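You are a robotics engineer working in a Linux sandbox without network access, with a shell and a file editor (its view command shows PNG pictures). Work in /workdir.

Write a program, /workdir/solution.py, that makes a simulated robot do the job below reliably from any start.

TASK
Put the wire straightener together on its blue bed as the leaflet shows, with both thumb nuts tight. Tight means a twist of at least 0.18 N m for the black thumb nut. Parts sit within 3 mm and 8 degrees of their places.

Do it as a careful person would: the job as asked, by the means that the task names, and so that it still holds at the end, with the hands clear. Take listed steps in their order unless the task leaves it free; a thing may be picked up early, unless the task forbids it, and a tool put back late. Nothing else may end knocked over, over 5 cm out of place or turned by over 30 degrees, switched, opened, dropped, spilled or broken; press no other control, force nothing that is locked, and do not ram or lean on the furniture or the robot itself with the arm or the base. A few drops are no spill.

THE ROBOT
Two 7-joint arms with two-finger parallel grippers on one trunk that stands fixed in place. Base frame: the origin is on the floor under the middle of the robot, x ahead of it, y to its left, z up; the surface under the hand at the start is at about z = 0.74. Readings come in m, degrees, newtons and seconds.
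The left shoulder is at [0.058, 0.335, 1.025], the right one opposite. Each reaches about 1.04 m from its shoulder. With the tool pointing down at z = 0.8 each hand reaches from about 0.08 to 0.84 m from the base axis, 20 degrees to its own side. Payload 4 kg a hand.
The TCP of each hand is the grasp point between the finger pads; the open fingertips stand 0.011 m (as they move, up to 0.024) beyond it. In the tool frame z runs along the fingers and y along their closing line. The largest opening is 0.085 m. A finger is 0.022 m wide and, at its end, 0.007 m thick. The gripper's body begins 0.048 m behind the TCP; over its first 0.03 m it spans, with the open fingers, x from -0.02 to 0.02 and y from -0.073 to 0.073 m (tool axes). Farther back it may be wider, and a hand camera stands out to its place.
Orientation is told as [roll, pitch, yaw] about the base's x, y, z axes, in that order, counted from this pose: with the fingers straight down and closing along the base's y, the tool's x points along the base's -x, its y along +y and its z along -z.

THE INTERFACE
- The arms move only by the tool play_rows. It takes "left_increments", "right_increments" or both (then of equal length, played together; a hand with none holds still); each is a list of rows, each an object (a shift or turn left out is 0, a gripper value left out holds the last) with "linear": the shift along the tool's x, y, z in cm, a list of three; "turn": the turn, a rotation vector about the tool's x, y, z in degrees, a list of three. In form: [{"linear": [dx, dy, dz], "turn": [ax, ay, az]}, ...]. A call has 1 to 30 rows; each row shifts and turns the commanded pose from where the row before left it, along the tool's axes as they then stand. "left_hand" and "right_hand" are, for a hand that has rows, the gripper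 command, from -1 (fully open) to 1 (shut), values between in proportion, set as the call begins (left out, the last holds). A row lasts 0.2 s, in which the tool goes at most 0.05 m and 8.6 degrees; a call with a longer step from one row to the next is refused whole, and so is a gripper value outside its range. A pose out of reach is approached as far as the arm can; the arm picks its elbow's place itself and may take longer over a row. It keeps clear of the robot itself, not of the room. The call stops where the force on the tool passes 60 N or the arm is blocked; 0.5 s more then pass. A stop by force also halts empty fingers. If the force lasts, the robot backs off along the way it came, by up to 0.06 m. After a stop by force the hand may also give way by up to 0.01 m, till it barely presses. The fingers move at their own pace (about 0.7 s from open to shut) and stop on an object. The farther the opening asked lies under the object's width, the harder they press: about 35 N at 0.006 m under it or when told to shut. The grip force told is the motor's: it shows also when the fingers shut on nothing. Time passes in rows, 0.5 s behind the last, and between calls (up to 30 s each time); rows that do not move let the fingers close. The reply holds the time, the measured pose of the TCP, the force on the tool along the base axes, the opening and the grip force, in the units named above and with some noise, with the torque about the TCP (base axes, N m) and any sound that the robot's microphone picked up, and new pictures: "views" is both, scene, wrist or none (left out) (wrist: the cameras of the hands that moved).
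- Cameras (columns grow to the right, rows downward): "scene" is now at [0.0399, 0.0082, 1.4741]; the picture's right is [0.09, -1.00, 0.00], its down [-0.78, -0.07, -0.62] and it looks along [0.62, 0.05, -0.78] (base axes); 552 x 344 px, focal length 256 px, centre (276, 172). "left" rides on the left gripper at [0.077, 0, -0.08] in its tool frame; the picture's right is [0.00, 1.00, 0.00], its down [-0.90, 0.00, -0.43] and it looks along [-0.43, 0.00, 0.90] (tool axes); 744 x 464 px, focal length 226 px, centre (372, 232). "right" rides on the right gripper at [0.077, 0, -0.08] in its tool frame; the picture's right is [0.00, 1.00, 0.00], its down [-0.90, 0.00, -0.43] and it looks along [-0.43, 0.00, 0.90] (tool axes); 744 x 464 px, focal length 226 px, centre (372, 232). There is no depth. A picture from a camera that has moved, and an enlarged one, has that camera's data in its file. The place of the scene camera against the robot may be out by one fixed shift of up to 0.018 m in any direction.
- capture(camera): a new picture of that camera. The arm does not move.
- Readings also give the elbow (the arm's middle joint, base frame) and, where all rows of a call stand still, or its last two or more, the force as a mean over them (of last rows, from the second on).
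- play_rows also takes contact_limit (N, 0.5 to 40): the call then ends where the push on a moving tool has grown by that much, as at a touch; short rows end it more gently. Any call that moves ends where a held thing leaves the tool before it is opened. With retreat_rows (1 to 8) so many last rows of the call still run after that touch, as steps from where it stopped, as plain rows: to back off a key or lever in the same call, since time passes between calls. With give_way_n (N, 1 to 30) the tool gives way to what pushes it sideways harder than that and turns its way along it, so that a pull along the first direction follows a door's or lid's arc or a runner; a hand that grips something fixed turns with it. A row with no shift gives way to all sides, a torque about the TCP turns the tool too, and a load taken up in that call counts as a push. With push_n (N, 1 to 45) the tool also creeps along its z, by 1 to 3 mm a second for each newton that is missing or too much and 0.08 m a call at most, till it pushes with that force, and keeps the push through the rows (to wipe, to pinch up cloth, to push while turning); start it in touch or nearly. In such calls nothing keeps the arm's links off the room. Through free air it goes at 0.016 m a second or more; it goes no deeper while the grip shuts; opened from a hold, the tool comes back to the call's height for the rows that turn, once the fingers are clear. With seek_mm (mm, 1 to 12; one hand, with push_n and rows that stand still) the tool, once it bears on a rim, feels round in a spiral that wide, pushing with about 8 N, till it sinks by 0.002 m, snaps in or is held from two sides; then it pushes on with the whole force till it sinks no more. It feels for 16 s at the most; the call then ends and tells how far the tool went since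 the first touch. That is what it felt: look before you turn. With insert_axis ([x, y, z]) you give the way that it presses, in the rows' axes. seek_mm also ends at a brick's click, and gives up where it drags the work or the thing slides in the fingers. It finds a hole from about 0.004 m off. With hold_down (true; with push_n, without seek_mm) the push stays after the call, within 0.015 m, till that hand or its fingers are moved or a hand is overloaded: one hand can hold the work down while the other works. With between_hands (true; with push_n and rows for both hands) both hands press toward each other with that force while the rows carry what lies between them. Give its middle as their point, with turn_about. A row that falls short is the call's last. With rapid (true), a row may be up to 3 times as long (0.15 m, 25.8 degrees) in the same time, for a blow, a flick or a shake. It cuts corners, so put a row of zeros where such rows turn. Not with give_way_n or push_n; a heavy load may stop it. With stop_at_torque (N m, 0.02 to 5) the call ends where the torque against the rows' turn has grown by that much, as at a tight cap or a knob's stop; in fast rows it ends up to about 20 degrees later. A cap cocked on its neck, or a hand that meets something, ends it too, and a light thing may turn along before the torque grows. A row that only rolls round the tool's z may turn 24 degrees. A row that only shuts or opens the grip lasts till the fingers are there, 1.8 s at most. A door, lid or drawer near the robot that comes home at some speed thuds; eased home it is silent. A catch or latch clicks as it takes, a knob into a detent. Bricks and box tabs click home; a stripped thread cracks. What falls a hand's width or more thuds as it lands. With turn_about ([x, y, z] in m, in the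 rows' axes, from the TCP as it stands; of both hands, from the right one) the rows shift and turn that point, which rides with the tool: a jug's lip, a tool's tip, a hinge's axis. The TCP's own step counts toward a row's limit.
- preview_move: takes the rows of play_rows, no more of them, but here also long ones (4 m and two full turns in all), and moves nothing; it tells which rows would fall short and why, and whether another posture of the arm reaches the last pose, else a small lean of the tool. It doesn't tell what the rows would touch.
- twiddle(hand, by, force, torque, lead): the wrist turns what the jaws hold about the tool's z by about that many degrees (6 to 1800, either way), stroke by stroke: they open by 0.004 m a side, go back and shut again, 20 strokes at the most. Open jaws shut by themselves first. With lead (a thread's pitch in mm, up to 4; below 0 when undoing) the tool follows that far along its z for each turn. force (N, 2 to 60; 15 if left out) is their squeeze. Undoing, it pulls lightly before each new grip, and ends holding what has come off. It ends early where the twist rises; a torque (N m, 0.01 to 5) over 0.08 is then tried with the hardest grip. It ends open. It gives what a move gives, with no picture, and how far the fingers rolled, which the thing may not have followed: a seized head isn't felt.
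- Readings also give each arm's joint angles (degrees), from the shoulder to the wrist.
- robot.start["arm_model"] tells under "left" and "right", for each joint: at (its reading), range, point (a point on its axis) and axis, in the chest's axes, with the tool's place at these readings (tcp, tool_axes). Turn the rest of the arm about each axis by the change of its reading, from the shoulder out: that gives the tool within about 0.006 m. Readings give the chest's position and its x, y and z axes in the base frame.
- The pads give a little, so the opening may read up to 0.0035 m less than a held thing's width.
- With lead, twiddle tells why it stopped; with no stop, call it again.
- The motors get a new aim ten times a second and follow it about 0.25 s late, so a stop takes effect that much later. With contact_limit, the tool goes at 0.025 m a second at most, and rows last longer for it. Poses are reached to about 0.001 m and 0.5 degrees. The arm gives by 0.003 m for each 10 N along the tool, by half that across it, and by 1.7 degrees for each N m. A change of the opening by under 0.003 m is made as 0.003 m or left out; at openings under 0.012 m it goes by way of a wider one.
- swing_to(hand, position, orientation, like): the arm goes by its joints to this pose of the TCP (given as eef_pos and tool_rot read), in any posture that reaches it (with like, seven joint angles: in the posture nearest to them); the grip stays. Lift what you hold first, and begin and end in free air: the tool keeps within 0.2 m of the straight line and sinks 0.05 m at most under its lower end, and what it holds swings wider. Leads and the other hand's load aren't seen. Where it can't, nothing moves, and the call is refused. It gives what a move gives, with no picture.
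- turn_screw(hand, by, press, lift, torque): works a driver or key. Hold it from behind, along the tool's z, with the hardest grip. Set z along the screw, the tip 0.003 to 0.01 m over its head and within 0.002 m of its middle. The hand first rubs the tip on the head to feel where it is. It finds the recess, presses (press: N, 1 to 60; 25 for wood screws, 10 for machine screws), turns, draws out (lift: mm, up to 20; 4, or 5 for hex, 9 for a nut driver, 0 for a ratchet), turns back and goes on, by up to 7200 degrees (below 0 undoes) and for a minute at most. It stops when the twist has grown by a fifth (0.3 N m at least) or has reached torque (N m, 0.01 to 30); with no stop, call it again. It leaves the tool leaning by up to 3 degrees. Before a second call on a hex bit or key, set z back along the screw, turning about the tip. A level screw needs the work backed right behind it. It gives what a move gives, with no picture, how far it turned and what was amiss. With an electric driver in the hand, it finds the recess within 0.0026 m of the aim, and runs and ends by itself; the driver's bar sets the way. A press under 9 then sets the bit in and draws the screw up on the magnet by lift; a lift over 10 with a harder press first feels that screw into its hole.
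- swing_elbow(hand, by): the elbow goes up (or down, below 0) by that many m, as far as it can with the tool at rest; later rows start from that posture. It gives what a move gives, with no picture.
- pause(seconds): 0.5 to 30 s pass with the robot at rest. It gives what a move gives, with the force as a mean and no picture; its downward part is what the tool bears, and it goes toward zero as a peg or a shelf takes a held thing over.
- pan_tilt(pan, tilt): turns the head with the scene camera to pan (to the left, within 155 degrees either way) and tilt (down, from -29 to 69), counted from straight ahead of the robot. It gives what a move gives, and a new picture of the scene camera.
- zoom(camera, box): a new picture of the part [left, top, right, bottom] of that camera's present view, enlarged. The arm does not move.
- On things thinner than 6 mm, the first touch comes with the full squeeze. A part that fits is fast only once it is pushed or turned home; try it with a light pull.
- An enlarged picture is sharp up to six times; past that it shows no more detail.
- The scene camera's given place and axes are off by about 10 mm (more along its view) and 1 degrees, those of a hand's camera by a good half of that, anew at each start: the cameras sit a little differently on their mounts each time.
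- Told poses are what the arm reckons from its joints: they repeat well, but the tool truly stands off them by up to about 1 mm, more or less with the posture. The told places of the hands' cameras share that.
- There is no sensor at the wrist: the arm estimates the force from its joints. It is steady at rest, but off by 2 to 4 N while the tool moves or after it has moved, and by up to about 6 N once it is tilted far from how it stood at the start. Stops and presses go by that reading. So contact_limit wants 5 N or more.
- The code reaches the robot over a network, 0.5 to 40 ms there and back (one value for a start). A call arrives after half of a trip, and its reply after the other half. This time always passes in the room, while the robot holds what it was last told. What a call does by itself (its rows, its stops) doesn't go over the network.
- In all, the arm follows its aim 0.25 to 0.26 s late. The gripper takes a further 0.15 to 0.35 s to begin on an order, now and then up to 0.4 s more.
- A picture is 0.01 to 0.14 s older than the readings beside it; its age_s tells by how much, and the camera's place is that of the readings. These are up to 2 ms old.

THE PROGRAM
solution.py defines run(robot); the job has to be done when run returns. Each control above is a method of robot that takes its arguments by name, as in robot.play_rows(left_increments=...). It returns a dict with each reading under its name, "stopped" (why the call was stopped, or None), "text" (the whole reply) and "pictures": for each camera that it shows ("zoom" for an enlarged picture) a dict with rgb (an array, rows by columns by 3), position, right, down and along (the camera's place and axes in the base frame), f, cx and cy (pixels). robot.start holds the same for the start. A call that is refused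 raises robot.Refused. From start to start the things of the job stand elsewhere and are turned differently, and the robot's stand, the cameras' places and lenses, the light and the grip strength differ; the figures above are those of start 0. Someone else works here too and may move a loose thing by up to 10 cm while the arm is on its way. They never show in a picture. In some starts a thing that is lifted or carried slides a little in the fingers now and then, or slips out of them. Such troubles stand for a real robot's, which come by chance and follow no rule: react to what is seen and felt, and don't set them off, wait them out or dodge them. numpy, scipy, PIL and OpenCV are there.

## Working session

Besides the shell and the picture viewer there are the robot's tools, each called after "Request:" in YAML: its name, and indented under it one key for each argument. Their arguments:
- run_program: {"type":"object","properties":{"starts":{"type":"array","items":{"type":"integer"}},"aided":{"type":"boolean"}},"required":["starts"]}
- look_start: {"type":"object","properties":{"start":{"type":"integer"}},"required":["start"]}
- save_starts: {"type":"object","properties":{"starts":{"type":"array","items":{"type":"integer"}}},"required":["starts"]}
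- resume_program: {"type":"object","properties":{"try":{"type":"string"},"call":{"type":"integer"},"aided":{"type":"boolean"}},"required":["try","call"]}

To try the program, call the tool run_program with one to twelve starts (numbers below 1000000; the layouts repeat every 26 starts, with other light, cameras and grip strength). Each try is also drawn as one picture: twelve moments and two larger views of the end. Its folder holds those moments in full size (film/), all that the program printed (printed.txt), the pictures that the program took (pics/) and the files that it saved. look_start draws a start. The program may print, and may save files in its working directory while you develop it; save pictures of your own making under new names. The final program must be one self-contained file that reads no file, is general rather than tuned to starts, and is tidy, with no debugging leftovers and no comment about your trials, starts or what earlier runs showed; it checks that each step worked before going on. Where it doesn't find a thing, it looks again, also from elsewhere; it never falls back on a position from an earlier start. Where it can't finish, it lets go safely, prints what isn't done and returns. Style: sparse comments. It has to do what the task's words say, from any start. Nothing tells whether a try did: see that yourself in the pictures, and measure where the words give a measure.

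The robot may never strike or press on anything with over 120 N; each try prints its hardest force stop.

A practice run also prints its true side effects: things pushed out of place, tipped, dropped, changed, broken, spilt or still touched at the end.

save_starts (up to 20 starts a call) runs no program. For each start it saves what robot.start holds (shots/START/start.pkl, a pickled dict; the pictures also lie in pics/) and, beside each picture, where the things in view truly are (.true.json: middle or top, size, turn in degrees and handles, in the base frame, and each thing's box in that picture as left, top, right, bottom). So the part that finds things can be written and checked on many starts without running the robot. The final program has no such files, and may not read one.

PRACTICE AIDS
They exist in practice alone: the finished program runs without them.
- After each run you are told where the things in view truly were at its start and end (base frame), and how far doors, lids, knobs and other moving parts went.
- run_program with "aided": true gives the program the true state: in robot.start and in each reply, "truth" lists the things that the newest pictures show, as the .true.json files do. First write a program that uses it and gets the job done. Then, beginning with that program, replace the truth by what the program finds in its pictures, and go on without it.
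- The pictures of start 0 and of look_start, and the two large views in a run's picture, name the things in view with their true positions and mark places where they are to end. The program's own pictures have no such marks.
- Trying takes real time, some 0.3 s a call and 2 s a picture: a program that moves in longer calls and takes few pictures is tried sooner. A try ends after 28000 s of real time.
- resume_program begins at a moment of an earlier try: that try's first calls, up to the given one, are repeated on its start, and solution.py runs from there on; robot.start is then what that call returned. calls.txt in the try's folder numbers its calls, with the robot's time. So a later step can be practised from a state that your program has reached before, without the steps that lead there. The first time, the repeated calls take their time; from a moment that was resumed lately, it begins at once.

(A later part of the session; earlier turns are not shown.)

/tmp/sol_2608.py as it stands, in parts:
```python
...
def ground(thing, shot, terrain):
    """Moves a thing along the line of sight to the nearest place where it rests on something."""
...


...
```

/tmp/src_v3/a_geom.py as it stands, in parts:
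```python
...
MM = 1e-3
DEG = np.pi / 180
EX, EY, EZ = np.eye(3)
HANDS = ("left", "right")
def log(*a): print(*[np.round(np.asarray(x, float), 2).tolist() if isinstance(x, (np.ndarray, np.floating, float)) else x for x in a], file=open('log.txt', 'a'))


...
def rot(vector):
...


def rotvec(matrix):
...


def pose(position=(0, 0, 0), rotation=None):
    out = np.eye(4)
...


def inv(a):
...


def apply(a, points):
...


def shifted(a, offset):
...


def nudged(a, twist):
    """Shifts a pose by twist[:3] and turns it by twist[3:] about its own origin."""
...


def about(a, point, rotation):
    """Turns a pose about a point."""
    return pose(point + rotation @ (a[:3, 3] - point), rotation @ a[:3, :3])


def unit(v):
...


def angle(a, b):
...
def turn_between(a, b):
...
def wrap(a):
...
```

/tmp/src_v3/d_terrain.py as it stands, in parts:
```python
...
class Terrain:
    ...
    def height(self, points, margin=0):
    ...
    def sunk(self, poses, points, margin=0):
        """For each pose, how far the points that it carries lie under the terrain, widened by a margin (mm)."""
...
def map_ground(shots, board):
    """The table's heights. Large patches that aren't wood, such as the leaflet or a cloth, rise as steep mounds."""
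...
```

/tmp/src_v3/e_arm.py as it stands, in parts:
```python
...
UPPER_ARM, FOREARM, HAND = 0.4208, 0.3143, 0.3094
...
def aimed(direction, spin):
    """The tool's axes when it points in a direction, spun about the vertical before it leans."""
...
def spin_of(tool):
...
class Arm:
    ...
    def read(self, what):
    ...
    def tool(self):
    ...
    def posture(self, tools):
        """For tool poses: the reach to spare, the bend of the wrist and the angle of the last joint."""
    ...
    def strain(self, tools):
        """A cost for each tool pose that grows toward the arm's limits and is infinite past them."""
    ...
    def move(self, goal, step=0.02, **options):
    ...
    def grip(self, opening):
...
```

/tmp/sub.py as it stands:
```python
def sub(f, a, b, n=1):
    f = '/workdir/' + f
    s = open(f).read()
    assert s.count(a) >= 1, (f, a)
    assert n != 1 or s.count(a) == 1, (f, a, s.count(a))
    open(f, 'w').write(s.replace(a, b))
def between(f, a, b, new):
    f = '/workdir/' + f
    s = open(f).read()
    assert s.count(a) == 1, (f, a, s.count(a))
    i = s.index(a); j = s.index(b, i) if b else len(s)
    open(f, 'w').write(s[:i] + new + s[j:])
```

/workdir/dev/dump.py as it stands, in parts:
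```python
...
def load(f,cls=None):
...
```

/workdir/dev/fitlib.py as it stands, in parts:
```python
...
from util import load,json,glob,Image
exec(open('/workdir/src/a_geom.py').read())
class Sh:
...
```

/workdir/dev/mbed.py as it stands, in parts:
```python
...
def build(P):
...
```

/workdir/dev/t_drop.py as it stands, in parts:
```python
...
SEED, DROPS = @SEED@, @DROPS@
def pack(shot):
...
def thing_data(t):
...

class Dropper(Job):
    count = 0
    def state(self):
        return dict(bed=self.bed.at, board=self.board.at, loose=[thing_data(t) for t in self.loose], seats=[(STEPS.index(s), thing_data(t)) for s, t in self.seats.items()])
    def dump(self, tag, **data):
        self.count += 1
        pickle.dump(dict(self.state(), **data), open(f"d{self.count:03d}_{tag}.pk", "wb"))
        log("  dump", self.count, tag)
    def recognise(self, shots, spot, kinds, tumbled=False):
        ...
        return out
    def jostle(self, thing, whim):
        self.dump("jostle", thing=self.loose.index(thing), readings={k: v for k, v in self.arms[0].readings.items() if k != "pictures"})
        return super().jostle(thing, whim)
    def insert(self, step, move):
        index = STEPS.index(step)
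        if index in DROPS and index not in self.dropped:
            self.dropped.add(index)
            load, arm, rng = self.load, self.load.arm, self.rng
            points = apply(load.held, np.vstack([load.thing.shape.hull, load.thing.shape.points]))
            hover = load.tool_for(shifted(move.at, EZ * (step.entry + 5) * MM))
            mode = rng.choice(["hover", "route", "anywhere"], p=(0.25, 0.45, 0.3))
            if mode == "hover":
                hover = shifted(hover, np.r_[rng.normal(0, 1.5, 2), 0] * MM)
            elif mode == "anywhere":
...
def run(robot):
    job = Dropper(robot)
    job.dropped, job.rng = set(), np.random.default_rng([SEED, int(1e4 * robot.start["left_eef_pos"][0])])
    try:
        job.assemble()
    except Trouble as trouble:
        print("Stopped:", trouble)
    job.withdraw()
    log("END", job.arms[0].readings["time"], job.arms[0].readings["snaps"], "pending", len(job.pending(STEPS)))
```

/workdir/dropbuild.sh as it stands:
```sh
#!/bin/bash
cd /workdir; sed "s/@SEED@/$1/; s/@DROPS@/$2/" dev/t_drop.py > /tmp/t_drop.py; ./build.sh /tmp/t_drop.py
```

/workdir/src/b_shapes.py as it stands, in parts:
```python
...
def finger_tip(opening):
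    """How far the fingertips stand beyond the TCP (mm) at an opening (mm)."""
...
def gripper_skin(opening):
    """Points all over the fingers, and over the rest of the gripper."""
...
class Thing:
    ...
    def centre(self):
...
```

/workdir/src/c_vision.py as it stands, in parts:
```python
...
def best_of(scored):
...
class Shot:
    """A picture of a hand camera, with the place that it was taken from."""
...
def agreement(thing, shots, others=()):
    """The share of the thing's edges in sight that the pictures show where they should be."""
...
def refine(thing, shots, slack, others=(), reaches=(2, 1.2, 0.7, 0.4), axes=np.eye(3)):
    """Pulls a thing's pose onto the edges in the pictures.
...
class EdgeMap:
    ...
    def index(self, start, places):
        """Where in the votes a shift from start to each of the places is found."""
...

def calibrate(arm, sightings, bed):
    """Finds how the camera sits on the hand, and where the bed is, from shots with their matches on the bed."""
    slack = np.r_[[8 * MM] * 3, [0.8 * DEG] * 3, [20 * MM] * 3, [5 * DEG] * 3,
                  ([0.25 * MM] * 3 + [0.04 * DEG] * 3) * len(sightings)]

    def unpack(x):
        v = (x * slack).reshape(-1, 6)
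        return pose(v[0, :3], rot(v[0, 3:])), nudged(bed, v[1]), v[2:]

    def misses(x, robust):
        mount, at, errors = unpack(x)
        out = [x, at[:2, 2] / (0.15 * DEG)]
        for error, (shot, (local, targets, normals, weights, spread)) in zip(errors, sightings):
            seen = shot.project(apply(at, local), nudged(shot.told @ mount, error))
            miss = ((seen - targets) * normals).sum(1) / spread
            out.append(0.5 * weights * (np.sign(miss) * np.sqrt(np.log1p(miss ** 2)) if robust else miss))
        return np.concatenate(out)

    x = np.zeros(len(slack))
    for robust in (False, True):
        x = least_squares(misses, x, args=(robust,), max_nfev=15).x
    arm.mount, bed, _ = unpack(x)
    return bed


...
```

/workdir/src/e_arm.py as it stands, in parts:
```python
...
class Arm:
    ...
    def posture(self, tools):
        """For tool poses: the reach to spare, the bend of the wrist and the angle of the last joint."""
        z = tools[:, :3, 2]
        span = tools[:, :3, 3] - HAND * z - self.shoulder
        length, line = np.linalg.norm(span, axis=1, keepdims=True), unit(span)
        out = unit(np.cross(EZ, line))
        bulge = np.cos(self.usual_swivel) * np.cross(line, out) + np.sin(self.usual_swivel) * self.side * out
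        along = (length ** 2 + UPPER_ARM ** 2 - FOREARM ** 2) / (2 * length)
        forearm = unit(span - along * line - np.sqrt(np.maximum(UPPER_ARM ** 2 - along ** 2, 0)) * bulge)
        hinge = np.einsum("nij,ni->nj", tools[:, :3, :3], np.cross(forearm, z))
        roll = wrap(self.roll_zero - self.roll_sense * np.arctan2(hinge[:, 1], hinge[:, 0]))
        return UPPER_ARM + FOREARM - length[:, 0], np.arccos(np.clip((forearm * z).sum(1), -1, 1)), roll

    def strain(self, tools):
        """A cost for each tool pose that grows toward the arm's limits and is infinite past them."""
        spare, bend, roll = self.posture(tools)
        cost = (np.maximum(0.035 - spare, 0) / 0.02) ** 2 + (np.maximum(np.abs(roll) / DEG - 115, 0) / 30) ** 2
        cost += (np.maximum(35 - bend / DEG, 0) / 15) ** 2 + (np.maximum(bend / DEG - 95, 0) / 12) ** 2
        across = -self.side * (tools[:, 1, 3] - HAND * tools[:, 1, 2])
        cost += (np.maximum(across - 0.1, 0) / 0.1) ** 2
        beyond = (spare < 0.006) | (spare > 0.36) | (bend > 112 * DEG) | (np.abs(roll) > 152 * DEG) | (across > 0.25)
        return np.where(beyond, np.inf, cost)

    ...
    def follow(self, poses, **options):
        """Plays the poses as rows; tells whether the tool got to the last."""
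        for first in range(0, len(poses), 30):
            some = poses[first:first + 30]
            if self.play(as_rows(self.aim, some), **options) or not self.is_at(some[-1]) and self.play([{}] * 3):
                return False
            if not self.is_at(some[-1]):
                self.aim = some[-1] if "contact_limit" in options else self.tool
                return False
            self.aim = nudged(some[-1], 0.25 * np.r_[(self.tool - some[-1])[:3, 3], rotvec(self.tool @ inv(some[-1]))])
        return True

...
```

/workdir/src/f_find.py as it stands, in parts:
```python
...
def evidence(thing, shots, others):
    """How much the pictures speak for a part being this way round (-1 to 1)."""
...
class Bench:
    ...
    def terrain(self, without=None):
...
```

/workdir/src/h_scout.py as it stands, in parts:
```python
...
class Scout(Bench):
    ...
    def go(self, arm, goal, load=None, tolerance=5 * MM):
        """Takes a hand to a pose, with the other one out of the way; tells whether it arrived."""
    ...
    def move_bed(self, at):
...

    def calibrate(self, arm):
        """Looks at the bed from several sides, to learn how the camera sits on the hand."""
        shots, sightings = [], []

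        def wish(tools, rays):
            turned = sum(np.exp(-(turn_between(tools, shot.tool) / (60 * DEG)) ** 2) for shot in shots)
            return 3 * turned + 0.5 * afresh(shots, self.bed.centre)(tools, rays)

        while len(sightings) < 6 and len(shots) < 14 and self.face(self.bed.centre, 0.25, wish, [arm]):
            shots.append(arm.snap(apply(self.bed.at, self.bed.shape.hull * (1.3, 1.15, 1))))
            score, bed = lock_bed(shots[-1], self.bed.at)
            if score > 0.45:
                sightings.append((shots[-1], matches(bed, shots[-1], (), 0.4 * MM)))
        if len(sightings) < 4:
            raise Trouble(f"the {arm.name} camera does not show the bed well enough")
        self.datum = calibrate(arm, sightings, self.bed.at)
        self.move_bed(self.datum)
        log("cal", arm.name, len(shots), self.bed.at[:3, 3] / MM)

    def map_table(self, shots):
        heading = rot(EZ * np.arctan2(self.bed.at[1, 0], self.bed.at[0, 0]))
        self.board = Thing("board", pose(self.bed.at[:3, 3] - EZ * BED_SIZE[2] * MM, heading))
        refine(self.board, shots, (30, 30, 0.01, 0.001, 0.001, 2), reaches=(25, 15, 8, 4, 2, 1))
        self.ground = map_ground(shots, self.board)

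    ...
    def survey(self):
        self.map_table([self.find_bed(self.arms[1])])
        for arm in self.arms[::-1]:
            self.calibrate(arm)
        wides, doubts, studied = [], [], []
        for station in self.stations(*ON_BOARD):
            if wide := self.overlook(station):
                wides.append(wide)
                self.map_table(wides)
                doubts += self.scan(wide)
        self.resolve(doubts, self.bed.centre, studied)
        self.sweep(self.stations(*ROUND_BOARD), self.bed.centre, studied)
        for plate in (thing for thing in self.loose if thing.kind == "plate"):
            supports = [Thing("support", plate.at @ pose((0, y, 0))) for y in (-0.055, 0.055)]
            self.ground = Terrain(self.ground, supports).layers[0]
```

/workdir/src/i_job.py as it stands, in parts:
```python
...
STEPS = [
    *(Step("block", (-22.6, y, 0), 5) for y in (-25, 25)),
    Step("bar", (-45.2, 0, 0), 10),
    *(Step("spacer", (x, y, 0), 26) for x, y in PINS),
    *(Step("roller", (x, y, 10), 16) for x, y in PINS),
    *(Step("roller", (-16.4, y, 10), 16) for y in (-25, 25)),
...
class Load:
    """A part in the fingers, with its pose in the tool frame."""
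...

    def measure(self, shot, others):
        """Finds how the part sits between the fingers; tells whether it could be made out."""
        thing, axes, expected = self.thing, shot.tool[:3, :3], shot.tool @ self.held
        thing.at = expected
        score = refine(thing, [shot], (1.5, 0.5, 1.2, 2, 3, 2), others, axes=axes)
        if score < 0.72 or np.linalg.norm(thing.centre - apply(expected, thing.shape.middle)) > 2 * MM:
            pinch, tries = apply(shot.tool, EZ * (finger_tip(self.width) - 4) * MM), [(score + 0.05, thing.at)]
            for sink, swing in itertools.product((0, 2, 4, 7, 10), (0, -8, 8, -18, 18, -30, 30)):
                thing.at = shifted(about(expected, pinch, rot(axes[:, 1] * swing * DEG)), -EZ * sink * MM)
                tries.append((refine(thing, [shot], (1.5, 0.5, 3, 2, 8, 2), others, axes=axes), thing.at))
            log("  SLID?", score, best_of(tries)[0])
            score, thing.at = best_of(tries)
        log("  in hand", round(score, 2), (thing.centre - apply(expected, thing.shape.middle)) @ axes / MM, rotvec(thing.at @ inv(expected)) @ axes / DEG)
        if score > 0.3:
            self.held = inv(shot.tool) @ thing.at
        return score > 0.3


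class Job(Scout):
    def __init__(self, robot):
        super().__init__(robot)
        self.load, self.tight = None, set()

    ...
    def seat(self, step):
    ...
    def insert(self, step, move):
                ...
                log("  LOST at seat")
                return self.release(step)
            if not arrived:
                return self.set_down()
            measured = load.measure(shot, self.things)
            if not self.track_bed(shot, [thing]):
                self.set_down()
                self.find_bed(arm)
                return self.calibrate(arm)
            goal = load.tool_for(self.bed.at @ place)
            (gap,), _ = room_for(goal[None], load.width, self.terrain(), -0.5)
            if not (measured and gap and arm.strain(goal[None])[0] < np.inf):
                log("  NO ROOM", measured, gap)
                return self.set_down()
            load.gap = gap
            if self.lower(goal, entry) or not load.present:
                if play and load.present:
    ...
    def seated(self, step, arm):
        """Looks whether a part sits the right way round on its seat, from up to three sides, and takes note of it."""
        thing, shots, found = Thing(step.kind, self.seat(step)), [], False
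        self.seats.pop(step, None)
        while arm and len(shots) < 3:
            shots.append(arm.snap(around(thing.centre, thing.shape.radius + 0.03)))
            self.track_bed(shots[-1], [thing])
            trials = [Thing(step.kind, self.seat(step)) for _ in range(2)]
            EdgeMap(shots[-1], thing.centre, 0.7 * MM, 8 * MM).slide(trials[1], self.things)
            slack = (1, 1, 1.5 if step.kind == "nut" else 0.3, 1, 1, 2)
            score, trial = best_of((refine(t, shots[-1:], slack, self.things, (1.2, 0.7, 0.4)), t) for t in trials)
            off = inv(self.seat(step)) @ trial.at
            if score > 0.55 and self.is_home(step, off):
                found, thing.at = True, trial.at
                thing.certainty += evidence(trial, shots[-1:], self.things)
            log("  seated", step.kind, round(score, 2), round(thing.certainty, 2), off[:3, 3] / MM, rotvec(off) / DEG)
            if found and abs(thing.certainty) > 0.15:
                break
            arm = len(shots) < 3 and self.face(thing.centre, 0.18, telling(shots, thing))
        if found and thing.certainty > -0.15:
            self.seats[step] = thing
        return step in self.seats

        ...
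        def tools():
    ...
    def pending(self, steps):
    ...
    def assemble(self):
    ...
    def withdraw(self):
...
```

```bash
cd /workdir && cat > /tmp/ed.py <<'E'
exec(open('/tmp/sub.py').read())
# calibration
sub('src/c_vision.py','def calibrate(arm, sightings, bed):','def calibrate(arm, sightings, bed, rise=20):')
sub('src/c_vision.py','''from shots with their matches on the bed."""
    slack = np.r_[[8 * MM] * 3, [0.8 * DEG] * 3, [20 * MM] * 3, [5 * DEG] * 3,''','''from shots with their matches on the bed.

    rise is how far the bed's height may be out (mm).
    """
    slack = np.r_[[8 * MM] * 3, [0.8 * DEG] * 3, [20 * MM] * 2, rise * MM, [5 * DEG] * 3,''')
sub('src/h_scout.py','''    def calibrate(self, arm):
        """Looks at the bed from several sides, to learn how the camera sits on the hand."""''','''    def circle_bed(self, arm):
        """Looks at the bed from several sides; gives the shots with their matches on it."""''')
between('src/h_scout.py','''        self.datum = calibrate(arm''','''    def map_table''','''        return sightings

    def calibrate(self):
        """Learns how the cameras sit on the hands, such that both see the bed at one height."""
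        rounds, beds = {}, []
        for arm in self.arms[::-1]:
            rounds[arm] = self.circle_bed(arm)
            beds.append(calibrate(arm, rounds[arm], self.bed.at))
            self.move_bed(beds[-1])
            log("cal", arm.name, self.bed.at[:3, 3] / MM, arm.mount[:3, 3] / MM)
        self.datum = nudged(beds[0], twist_between(*beds) / 2)
        self.move_bed(self.datum)
        for arm in self.arms:
            b = calibrate(arm, rounds[arm], self.datum, 0.01)
            log("cal", arm.name, b[:3, 3] / MM, arm.mount[:3, 3] / MM)

''')
sub('src/h_scout.py','''        for arm in self.arms[::-1]:
            self.calibrate(arm)
        wides''','''        self.calibrate()
        wides''')
sub('src/i_job.py','return self.calibrate(arm)','return self.calibrate()')
sub('src/a_geom.py','''def about(a, point''','''def twist_between(a, b):
    return np.r_[b[:3, 3] - a[:3, 3], rotvec(b @ inv(a))]


def about(a, point''')
sub('src/e_arm.py','nudged(some[-1], 0.25 * np.r_[(self.tool - some[-1])[:3, 3], rotvec(self.tool @ inv(some[-1]))])','nudged(some[-1], twist_between(some[-1], self.tool) / 4)')
# in hand
between('src/i_job.py','''    def measure(self''','''        log("  in hand"''','''    def measure(self, shot, others):
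        """Finds how the part sits between the fingers; tells whether it could be made out.

        One picture says little about a part's depth or a thin part's swing, so these change only on good evidence.
        """
        def moved():
            return np.linalg.norm(thing.centre - apply(expected, thing.shape.middle)) / MM

        thing, axes, expected = self.thing, shot.tool[:3, :3], shot.tool @ self.held
        thing.at, give = expected, 0.2 if self.width < 13 and not thing.tumbled else 3
        score = refine(thing, [shot], (1.5, 0.5, 0.1, 2, give, 2), others, axes=axes)
        if score < 0.6 or moved() > 1.8:
            pinch = apply(shot.tool, EZ * (finger_tip(self.width) - 4) * MM)
            tries = [(score + (0.12 if moved() <= 1.8 else -0.03), thing.at)]
            for sink, swing in itertools.product((0, 2, 4, 7, 10), (0, -8, 8, -18, 18, -30, 30)):
                thing.at = shifted(about(expected, pinch, rot(axes[:, 1] * swing * DEG)), -EZ * sink * MM)
                fit = refine(thing, [shot], (1.5, 0.5, 3, 2, 8, 2), others, axes=axes)
                tries.append((fit - moved() / 100 - turn_between(thing.at, expected) / (300 * DEG), thing.at))
            log("  SLID?", score, tries[0][0], best_of(tries[1:])[0])
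            thing.at = best_of(tries)[1]
            score = agreement(thing, [shot], others)
''')
# seated
sub('src/i_job.py','Thing(step.kind, self.seat(step)), [], False','Thing(step.kind, self.seat(step)), [], 0')
sub('src/i_job.py','found, thing.at = True, trial.at','found, thing.at = found + 1, trial.at')
sub('src/i_job.py','if found and thing.certainty > -0.15:','if thing.certainty > (0.15 if found < 2 else -0.15):')
# wrist
between('src/e_arm.py','''        """For tool poses: the reach''','''        z = tools''','''        """For tool poses: the reach to spare, the bend of the wrist, the last joint's angle and the forearm's twist."""
''')
between('src/e_arm.py','''        forearm = unit(span''','''    def strain(''','''        elbow = along * line + np.sqrt(np.maximum(UPPER_ARM ** 2 - along ** 2, 0)) * bulge
        forearm = unit(span - elbow)
        hinge = np.einsum("nij,ni->nj", tools[:, :3, :3], np.cross(forearm, z))
        roll = wrap(self.roll_zero - self.roll_sense * np.arctan2(hinge[:, 1], hinge[:, 0]))
        twist = angle(np.cross(bulge, line), np.cross(forearm, z))
        return UPPER_ARM + FOREARM - length[:, 0], angle(forearm, z), roll, twist

''')
sub('src/e_arm.py','spare, bend, roll = self.posture(tools)','spare, bend, roll, twist = self.posture(tools)')
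sub('src/e_arm.py','cost += (np.maximum(across - 0.1, 0) / 0.1) ** 2','cost += (np.maximum(across - 0.1, 0) / 0.1) ** 2 + (np.maximum(twist / DEG - 80, 0) / 20) ** 2')
# push
open('/workdir/src/g_plan.py','a').write('''

def pushes(arms, thing, terrain):
    """Short level strokes of the shut fingers that shove a part toward open ground, each with its cost and arm."""
    points, fingers = apply(thing.at, thing.shape.points) - thing.centre, np.vstack(gripper_skin(0))
    for heading, spin in itertools.product(np.arange(0, 360, 30) * DEG, np.arange(0, 360, 90) * DEG):
        way = rot(EZ * heading) @ EX
        met = points[np.abs(points @ np.cross(EZ, way)) < 0.011]
        stroke = np.array([pose(thing.centre + way * ((met @ way).min() + along * MM), aimed(-EZ, heading + spin))
                           for along in (-17, -10, -3, 4, 11)])
        stroke[:, 2, 3] += terrain.sunk(stroke, fingers, 1).max() + 1.5 * MM
        bite = (thing.centre[2] + met[:, 2].max() - stroke[0, 2, 3]) / MM + finger_tip(0)
        ahead = np.array([shifted(thing.at, way * along * MM) for along in (10, 20)])
        if bite > 1.5 and terrain.sunk(ahead, thing.shape.points).max() < 4 * MM:
            cost = 6 / bite + max(terrain.sunk(ahead[1:], thing.shape.points, 12)[0], 0) / (3 * MM)
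            yield from ((cost + arm.strain(stroke).max(), arm, stroke) for arm in arms)
''')
sub('src/i_job.py','''    def jostle(self, thing, whim):
        log("  JOSTLE")
''','''    def jostle(self, thing, whim):
        """Pushes a part that no grip can get at a little way."""
        chance = np.random.default_rng(round(100 * whim))
        cost, arm, stroke = min(pushes(self.arms, thing, self.terrain(thing)), default=(np.inf, None, None),
                                key=lambda push: push[0] + whim * chance.random())
        log("  JOSTLE", cost, arm and arm.name, arm and stroke[0, :3, 3] / MM, arm and stroke[-1, :3, 3] / MM)
        if cost < np.inf and self.go(arm, shifted(stroke[0], 0.04 * EZ)):
            arm.grip(0)
            if arm.move(stroke[0], 0.004, contact_limit=8):
                arm.move(stroke[-1], 0.004, contact_limit=8)
            log("  pushed", arm.tool[:3, 3] / MM, arm.readings["stopped"])
            arm.move(shifted(arm.aim, 0.04 * EZ))
''')
sub('dev/t_drop.py','''class Dropper(Job):''','''_measure = Load.measure
def measure2(self, shot, others):
    JOB.dump("hand", shots=[pack(shot)], held=self.held, width=self.width, thing=thing_data(self.thing))
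    return _measure(self, shot, others)
Load.measure = measure2


class Dropper(Job):
    def survey(self):
        super().survey()
        np.savez_compressed("ground.npz", ground=self.ground, datum=self.datum, mounts=[a.mount for a in self.arms])''')
sub('dev/t_drop.py','''    job = Dropper(robot)
''','''    global JOB
    JOB = job = Dropper(robot)
''')
E
python3 /tmp/ed.py; cat > /tmp/v5.py <<'E'
from dump import *
st=pickle.load(open('/workdir/shots/11/start.pkl','rb'))
J=Job(types.SimpleNamespace(start=st))
for a in J.arms: print(np.array(a.posture(a.tool[None])).ravel()/DEG, a.read('joint angles'))
f=sorted(glob.glob('/workdir/runs/024_start11/d*_jostle.pk'))[0]; print(f)
B,_,d=load(f); t=B.loose[d['thing']]
for c,a,s in sorted(pushes(J.arms,t,B.terrain(t)),key=lambda p:p[0])[:12]: print(round(c,2),a.name,(s[0,:3,3]/MM).round(),(s[-1,:3,3]/MM).round(),round(spin_of(s[0])/DEG))
print(d['readings']['time'])
E
/tmp/py /tmp/v5.py; awk '$2>1495 && $2<1510' runs/024_start11/calls.txt
```

```text
[ 11.57613088  81.12122125 152.26261567  20.69704168] [-35.9, 27.7, -67.6, 86.7, 25.7, 82.7, 147.3]
[  7.24051486  89.91543467 138.34967492  11.45379373] [23.1, 23.0, -16.5, 68.6, 6.4, 89.2, 141.6]
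/workdir/runs/024_start11/d061_jostle.pk
1.31 left [694. 132. 801.] [708. 108. 801.] -150
1.36 left [694. 132. 801.] [708. 108. 801.] 30
1.55 left [739. 164. 783.] [739. 136. 783.] -90
1.55 left [739. 164. 783.] [739. 136. 783.] 90
1.55 left [739. 164. 783.] [739. 136. 783.] 180
2.68 left [693.  26. 801.] [717.  40. 801.] 120
2.68 left [693.  26. 801.] [717.  40. 801.] -150
2.73 left [693.  26. 801.] [717.  40. 801.] 30
inf right [693.  26. 801.] [717.  40. 801.] 30
inf right [693.  26. 801.] [717.  40. 801.] 120
inf right [693.  26. 801.] [717.  40. 801.] -150
inf left [693.  26. 801.] [717.  40. 801.] -60
1501.5
491 1498.0 s play_rows
492 1498.0 s zoom
493 1501.5 s play_rows
494 1501.5 s zoom
```

```bash
cd /workdir && cat > /tmp/ed.py <<'E'
exec(open('/tmp/sub.py').read())
between('src/g_plan.py','def pushes(',None,'''def pushes(arms, thing, terrain):
    """Short level strokes of the shut fingers that shove a part toward open ground, each with its cost and arm."""
    points, fingers = apply(thing.at, thing.shape.points), np.vstack(gripper_skin(0))
    for heading, spin, aside in itertools.product(range(0, 360, 30), range(0, 360, 90), (0, -0.3, 0.3)):
        way, across, _ = rot(EZ * heading * DEG).T
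        lane = thing.centre + across * aside * thing.shape.radius
        met = points[np.abs((points - lane) @ across) < 0.011] - lane
        lever = -(met @ way).min(initial=0)
        stroke = np.array([pose(lane + way * (along * MM - lever), aimed(-EZ, (heading + spin) * DEG))
                           for along in (-16, -9, -2, 5, 12)])
        stroke[:, 2, 3] += terrain.sunk(stroke, fingers, 1).max() + 1.5 * MM
        bite = (lane[2] + met[:, 2].max(initial=-1) - stroke[0, 2, 3]) / MM + finger_tip(0)
        ahead = points + 0.02 * way
        if bite > 1.5 and (terrain.height(ahead) - ahead[:, 2]).max() < 4 * MM:
            crowded = np.mean(terrain.height(ahead, 12) > ahead[:, 2] + 2 * MM)
            cost = 4 / bite + 3 * abs(aside) + lever / 0.02 + 10 * crowded
            yield from ((cost + arm.strain(stroke).max(), arm, stroke) for arm in arms)
''')
E
python3 /tmp/ed.py; /tmp/py /tmp/v5.py
cat > dev/t_resume.py <<'E'


RUN, DUMP, START = "/workdir/runs/@RUN@", "@DUMP@", @START@
def run(robot):
    import glob, types, os
    global JOB
    start = pickle.load(open(f"/workdir/shots/{START}/start.pkl", "rb"))
    JOB = job = Dropper(types.SimpleNamespace(start=start))
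    job.dropped, job.rng = set(), np.random.default_rng(SEED)
    job.arms[0].readings.update(robot.start)
    for arm in job.arms:
        arm.robot, arm.aim = robot, arm.tool
    d = pickle.load(open(glob.glob(f"{RUN}/{DUMP}_*.pk")[0], "rb"))
    def mk(t):
        thing = Thing(t[0], t[1], tumbled=t[2]); thing.certainty = t[3]
        return thing
    job.bed, job.board, job.datum = Thing("bed", d["bed"]), Thing("board", d["board"]), d["bed"]
    job.loose, job.seats = [mk(t) for t in d["loose"]], {STEPS[i]: mk(t) for i, t in d["seats"]}
    if os.path.exists(RUN + "/ground.npz"):
        g = np.load(RUN + "/ground.npz")
        job.ground, job.datum = g["ground"], g["datum"]
        for arm, mount in zip(job.arms, g["mounts"]):
            arm.mount = mount
    else:
        wides = []
        for f in sorted(glob.glob(RUN + "/d*_spots.pk")):
            e = pickle.load(open(f, "rb"))["shots"][0]
            arm = job.arms[HANDS.index(e["hand"])]; arm.mount = e["mount"]; T = e["told"]
            if e["f"] < 300 and len(wides) < 3:
                wides.append(Shot(dict(rgb=e["rgb"], right=T[:3, 0], down=T[:3, 1], along=T[:3, 2], position=T[:3, 3], f=e["f"], cx=e["principal"][0] + .5, cy=e["principal"][1] + .5), types.SimpleNamespace(mount=e["mount"], bracket=e["bracket"], opening=85)))
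        job.ground = map_ground(wides, job.board)
    job.survey = lambda: None
    try:
        job.assemble()
    except Trouble as trouble:
        print("Stopped:", trouble)
    job.withdraw()
    log("END", job.arms[0].readings["time"], job.arms[0].readings["snaps"], "pending", len(job.pending(STEPS)))
E
cat > resbuild.sh <<'E'
#!/bin/bash
# RUN DUMP SEED DROPS
cd /workdir; sed "s/@SEED@/$3/; s/@DROPS@/$4/" dev/t_drop.py > /tmp/t_drop.py
sed "s/@RUN@/$1/; s/@DUMP@/$2/; s/@START@/${1##*start}/" dev/t_resume.py >> /tmp/t_drop.py; ./build.sh /tmp/t_drop.py
E
chmod +x resbuild.sh; ./resbuild.sh 024_start11 d061 1 "(14,15)"
```

```text
[ 11.57613088  81.12122125 152.26261567  20.69704168] [-35.9, 27.7, -67.6, 86.7, 25.7, 82.7, 147.3]
[  7.24051486  89.91543467 138.34967492  11.45379373] [23.1, 23.0, -16.5, 68.6, 6.4, 89.2, 141.6]
/workdir/runs/024_start11/d061_jostle.pk
2.97 left [696.  37. 801.] [710.  61. 801.] 60
2.97 left [696.  37. 801.] [710.  61. 801.] -120
2.97 left [696.  37. 801.] [710.  61. 801.] 150
3.6 left [696.  83. 801.] [724.  83. 801.] 90
3.6 left [696.  83. 801.] [724.  83. 801.] 180
3.6 left [696.  83. 801.] [724.  83. 801.] -90
4.13 left [694.  27. 801.] [718.  41. 801.] 120
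4.13 left [694.  27. 801.] [718.  41. 801.] -150
4.18 left [694.  27. 801.] [718.  41. 801.] 30
4.58 left [694. 132. 801.] [708. 107. 801.] -150
4.63 left [694. 132. 801.] [708. 107. 801.] 30
5.21 left [739. 163. 783.] [739. 135. 783.] -90
1501.5
```

Request:
resume_program:
  try: "024_start11"
  call: 494
  aided: true

```text
start 11: the program ran to its end; ended at 1934 s after 146 calls; force stops 0; side effects: none; picture: runs/025_start11/film.png
truly, at the start (base frame, m): slide block middle [0.483, 0.062, 0.764], turned -67.0 degrees; white wire guide middle [0.594, -0.13, 0.773], turned 70.0 degrees; slide block middle [0.577, 0.452, 0.771], turned 160.0 degrees; white wire guide middle [0.524, -0.091, 0.773], turned -108.0 degrees; brass spacer middle [0.716, 0.323, 0.763], turned 82.0 degrees; brass spacer middle [0.662, 0.476, 0.763], turned -25.0 degrees; brass spacer middle [0.758, 0.49, 0.763], turned 120.0 degrees; grooved roller middle [0.643, 0.27, 0.765], turned -134.0 degrees; grooved roller middle [0.731, 0.444, 0.765], turned 96.0 degrees; grooved roller middle [0.701, 0.531, 0.765], turned -141.0 degrees; grooved roller middle [0.826, 0.474, 0.757], turned -93.0 degrees; grooved roller middle [0.803, 0.378, 0.765], turned -179.0 degrees; red setting bar middle [0.757, 0.16, 0.771], turned -84.0 degrees; yellow keeper plate middle [0.75, -0.18, 0.773], turned -90.0 degrees; black thumb nut middle [0.661, -0.154, 0.766], turned -162.0 degrees; black thumb nut middle [0.601, -0.253, 0.766], turned -6.0 degrees
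truly, at the end (base frame, m): slide block middle [0.632, 0.135, 0.788], turned -90.0 degrees; white wire guide middle [0.655, 0.001, 0.79], turned 90.0 degrees; slide block middle [0.632, 0.086, 0.788], turned -90.0 degrees; white wire guide middle [0.655, 0.22, 0.79], turned -89.0 degrees; grooved roller middle [0.672, 0.06, 0.792], turned -93.0 degrees; grooved roller middle [0.672, 0.11, 0.792], turned -23.0 degrees; grooved roller middle [0.672, 0.16, 0.792], turned 58.0 degrees; grooved roller middle [0.638, 0.135, 0.792], turned 105.0 degrees; grooved roller middle [0.639, 0.085, 0.792], turned 151.0 degrees; red setting bar middle [0.609, 0.111, 0.788], turned -90.0 degrees; yellow keeper plate middle [0.74, 0.053, 0.761], turned -90.0 degrees; black thumb nut middle [0.661, -0.154, 0.766], turned -162.0 degrees; black thumb nut middle [0.601, -0.253, 0.766], turned -6.0 degrees; green cloth middle [0.643, -0.512, 0.759], its own corners [[0.741, -0.592, 0.741], [0.651, -0.453, 0.744], [0.685, -0.421, 0.758], [0.511, -0.614, 0.741]], 31% lying open
Stopped: a plate could not be fitted
```

```bash
cd /workdir && ls && wc -l src/*.py && ls runs | tail -8 && cat dev/lg.sh && dev/lg.sh runs/025_start11 200 | tail -80
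```

```text
build.sh
dev
dropbuild.sh
pics
resbuild.sh
runs
shots
solution.py
src
start0
  188 src/a_geom.py
  164 src/b_shapes.py
  255 src/c_vision.py
   64 src/d_terrain.py
  192 src/e_arm.py
  320 src/f_find.py
  168 src/g_plan.py
  229 src/h_scout.py
  427 src/i_job.py
 2007 total
022_start1
023_start1
023_start2
024_start11
024_start3
024_start4
024_start6
025_start11
#!/bin/bash
grep -vE "^  (dump|bed|shift|in hand|short|shut)|^refit|  spot " $1/log.txt | cut -c1-${2:-130}
survey 1501.5 []
  seated bar 0.85 1.0 [0.21, 0.08, 0.04] [-0.12, -1.15, -0.24]
  seated roller 0.69 1.0 [-0.51, -0.04, 0.08] [-0.05, -0.43, -0.01]
  seated roller 0.72 1.0 [0.0, 0.03, 0.06] [0.07, -0.49, -0.01]
  seated roller 0.68 1.0 [-0.03, 0.27, 0.01] [0.56, -0.34, 0.0]
  seated roller 0.68 1.0 [0.38, 0.16, 0.02] [0.69, -0.45, 0.01]
  seated roller 0.65 1.0 [-0.36, -0.4, -0.0] [0.73, -0.25, 0.01]
  seated guide 0.79 0.55 [-0.41, -0.06, 0.45] [1.17, 0.17, 1.51]
  seated guide 0.83 0.43 [-0.39, -0.08, 0.42] [1.58, 0.31, 1.29]
  REVIEW []
plate (0, 0, 26.5) t 1529.3 at [739.0, 53.0, 769.0] left cost inf True lean 53.0 50.0
  JOSTLE 2.97 left [695.63, 36.67, 800.8] [709.63, 60.92, 800.8]
  pushed [709.9, 61.2, 800.8] None
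  study 2 [741.0, 39.0, 760.0] plate 0.74 plate 0.76 0.08
plate (0, 0, 26.5) t 1570.6 at [740.0, 53.0, 761.0] left cost inf True lean 50.0 50.0
  JOSTLE inf left [710.04, -57.41, 783.32] [724.04, -33.16, 783.32]
  study 2 [741.0, 44.0, 762.0] plate 0.74 plate 0.74 0.06
plate (0, 0, 26.5) t 1589.6 at [740.0, 53.0, 761.0] left cost inf True lean 50.0 50.0
  JOSTLE inf left [709.85, -57.45, 783.32] [723.85, -33.2, 783.32]
  study 2 [741.0, 45.0, 762.0] plate 0.74 plate 0.82 0.83
plate (0, 0, 26.5) t 1608.8 at [740.0, 53.0, 761.0] left cost inf True lean 51.0 50.0
  JOSTLE inf left [709.99, -57.35, 783.32] [723.99, -33.1, 783.32]
  study 2 [741.0, 44.0, 762.0] plate 0.74 plate 0.74 0.06
plate (0, 0, 26.5) t 1627.7 at [739.0, 53.0, 761.0] left cost inf True lean 51.0 50.0
  JOSTLE inf left [709.8, -57.38, 783.32] [723.8, -33.14, 783.32]
  study 2 [741.0, 45.0, 762.0] plate 0.73 plate 0.75 0.07
plate (0, 0, 26.5) t 1648.3 at [740.0, 53.0, 761.0] left cost inf True lean 50.0 50.0
  JOSTLE inf left [710.02, -57.13, 783.32] [724.02, -32.88, 783.32]
  study 2 [741.0, 45.0, 762.0] plate 0.74 plate 0.74 0.06
plate (0, 0, 26.5) t 1667.0 at [740.0, 53.0, 761.0] left cost inf True lean 51.0 50.0
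  JOSTLE inf left [710.03, -57.24, 783.32] [724.03, -32.99, 783.32]
  study 2 [741.0, 44.0, 762.0] plate 0.73 plate 0.73 0.08
plate (0, 0, 26.5) t 1685.9 at [740.0, 53.0, 761.0] left cost inf True lean 50.0 50.0
  JOSTLE inf left [710.02, -57.5, 783.32] [724.02, -33.25, 783.32]
  study 2 [741.0, 45.0, 762.0] plate 0.74 plate 0.74 0.07
plate (0, 0, 26.5) t 1703.3 at [739.0, 53.0, 761.0] left cost inf True lean 51.0 50.0
  JOSTLE inf left [709.79, -57.36, 783.32] [723.79, -33.11, 783.32]
  study 2 [741.0, 44.0, 762.0] plate 0.73 plate 0.8 1.07
plate (0, 0, 26.5) t 1721.2 at [740.0, 53.0, 760.0] left cost inf True lean 51.0 50.0
  JOSTLE inf left [710.06, -57.42, 783.32] [724.06, -33.17, 783.32]
  study 2 [741.0, 44.0, 762.0] plate 0.74 plate 0.82 0.83
plate (0, 0, 26.5) t 1739.9 at [740.0, 53.0, 761.0] left cost inf True lean 51.0 50.0
  JOSTLE inf left [710.08, -57.47, 783.32] [724.08, -33.22, 783.32]
  study 2 [741.0, 44.0, 762.0] plate 0.73 plate 0.73 0.06
plate (0, 0, 26.5) t 1759.0 at [740.0, 53.0, 761.0] left cost inf True lean 50.0 50.0
  JOSTLE inf left [709.98, -57.22, 783.32] [723.98, -32.97, 783.32]
  study 2 [741.0, 45.0, 762.0] plate 0.74 plate 0.74 0.06
plate (0, 0, 26.5) t 1779.1 at [740.0, 53.0, 761.0] left cost inf True lean 50.0 50.0
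  JOSTLE inf left [709.96, -57.35, 783.32] [723.96, -33.1, 783.32]
  study 2 [741.0, 44.0, 762.0] plate 0.73 plate 0.73 0.06
plate (0, 0, 26.5) t 1796.7 at [740.0, 53.0, 761.0] left cost inf True lean 51.0 50.0
  JOSTLE inf left [709.95, -57.35, 783.32] [723.95, -33.11, 783.32]
  study 2 [741.0, 45.0, 762.0] plate 0.74 plate 0.74 0.07
plate (0, 0, 26.5) t 1815.8 at [740.0, 53.0, 761.0] left cost inf True lean 50.0 50.0
  JOSTLE inf left [709.95, -57.36, 783.32] [723.95, -33.11, 783.32]
  study 2 [741.0, 44.0, 762.0] plate 0.73 plate 0.74 0.08
plate (0, 0, 26.5) t 1834.4 at [740.0, 53.0, 761.0] left cost inf True lean 50.0 50.0
  JOSTLE inf left [709.84, -57.32, 783.32] [723.84, -33.07, 783.32]
  study 2 [741.0, 44.0, 762.0] plate 0.74 plate 0.82 0.88
plate (0, 0, 26.5) t 1853.5 at [740.0, 53.0, 760.0] left cost inf True lean 51.0 50.0
  JOSTLE inf left [709.89, -57.36, 783.32] [723.89, -33.11, 783.32]
  study 2 [741.0, 44.0, 762.0] plate 0.74 plate 0.82 0.81
plate (0, 0, 26.5) t 1871.8 at [740.0, 53.0, 761.0] left cost inf True lean 51.0 50.0
  JOSTLE inf left [709.87, -57.38, 783.32] [723.87, -33.13, 783.32]
  study 2 [741.0, 45.0, 762.0] plate 0.73 plate 0.81 0.81
plate (0, 0, 26.5) t 1890.0 at [740.0, 54.0, 761.0] left cost inf True lean 51.0 50.0
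  JOSTLE inf left [710.34, -56.9, 783.32] [724.34, -32.66, 783.32]
  study 2 [741.0, 44.0, 762.0] plate 0.73 plate 0.73 0.06
plate (0, 0, 26.5) t 1909.8 at [740.0, 53.0, 761.0] left cost inf True lean 50.0 50.0
  JOSTLE inf left [709.98, -57.23, 783.32] [723.98, -32.98, 783.32]
  study 2 [741.0, 44.0, 762.0] plate 0.73 plate 0.73 0.07
END 1933.5 68 pending 3
```

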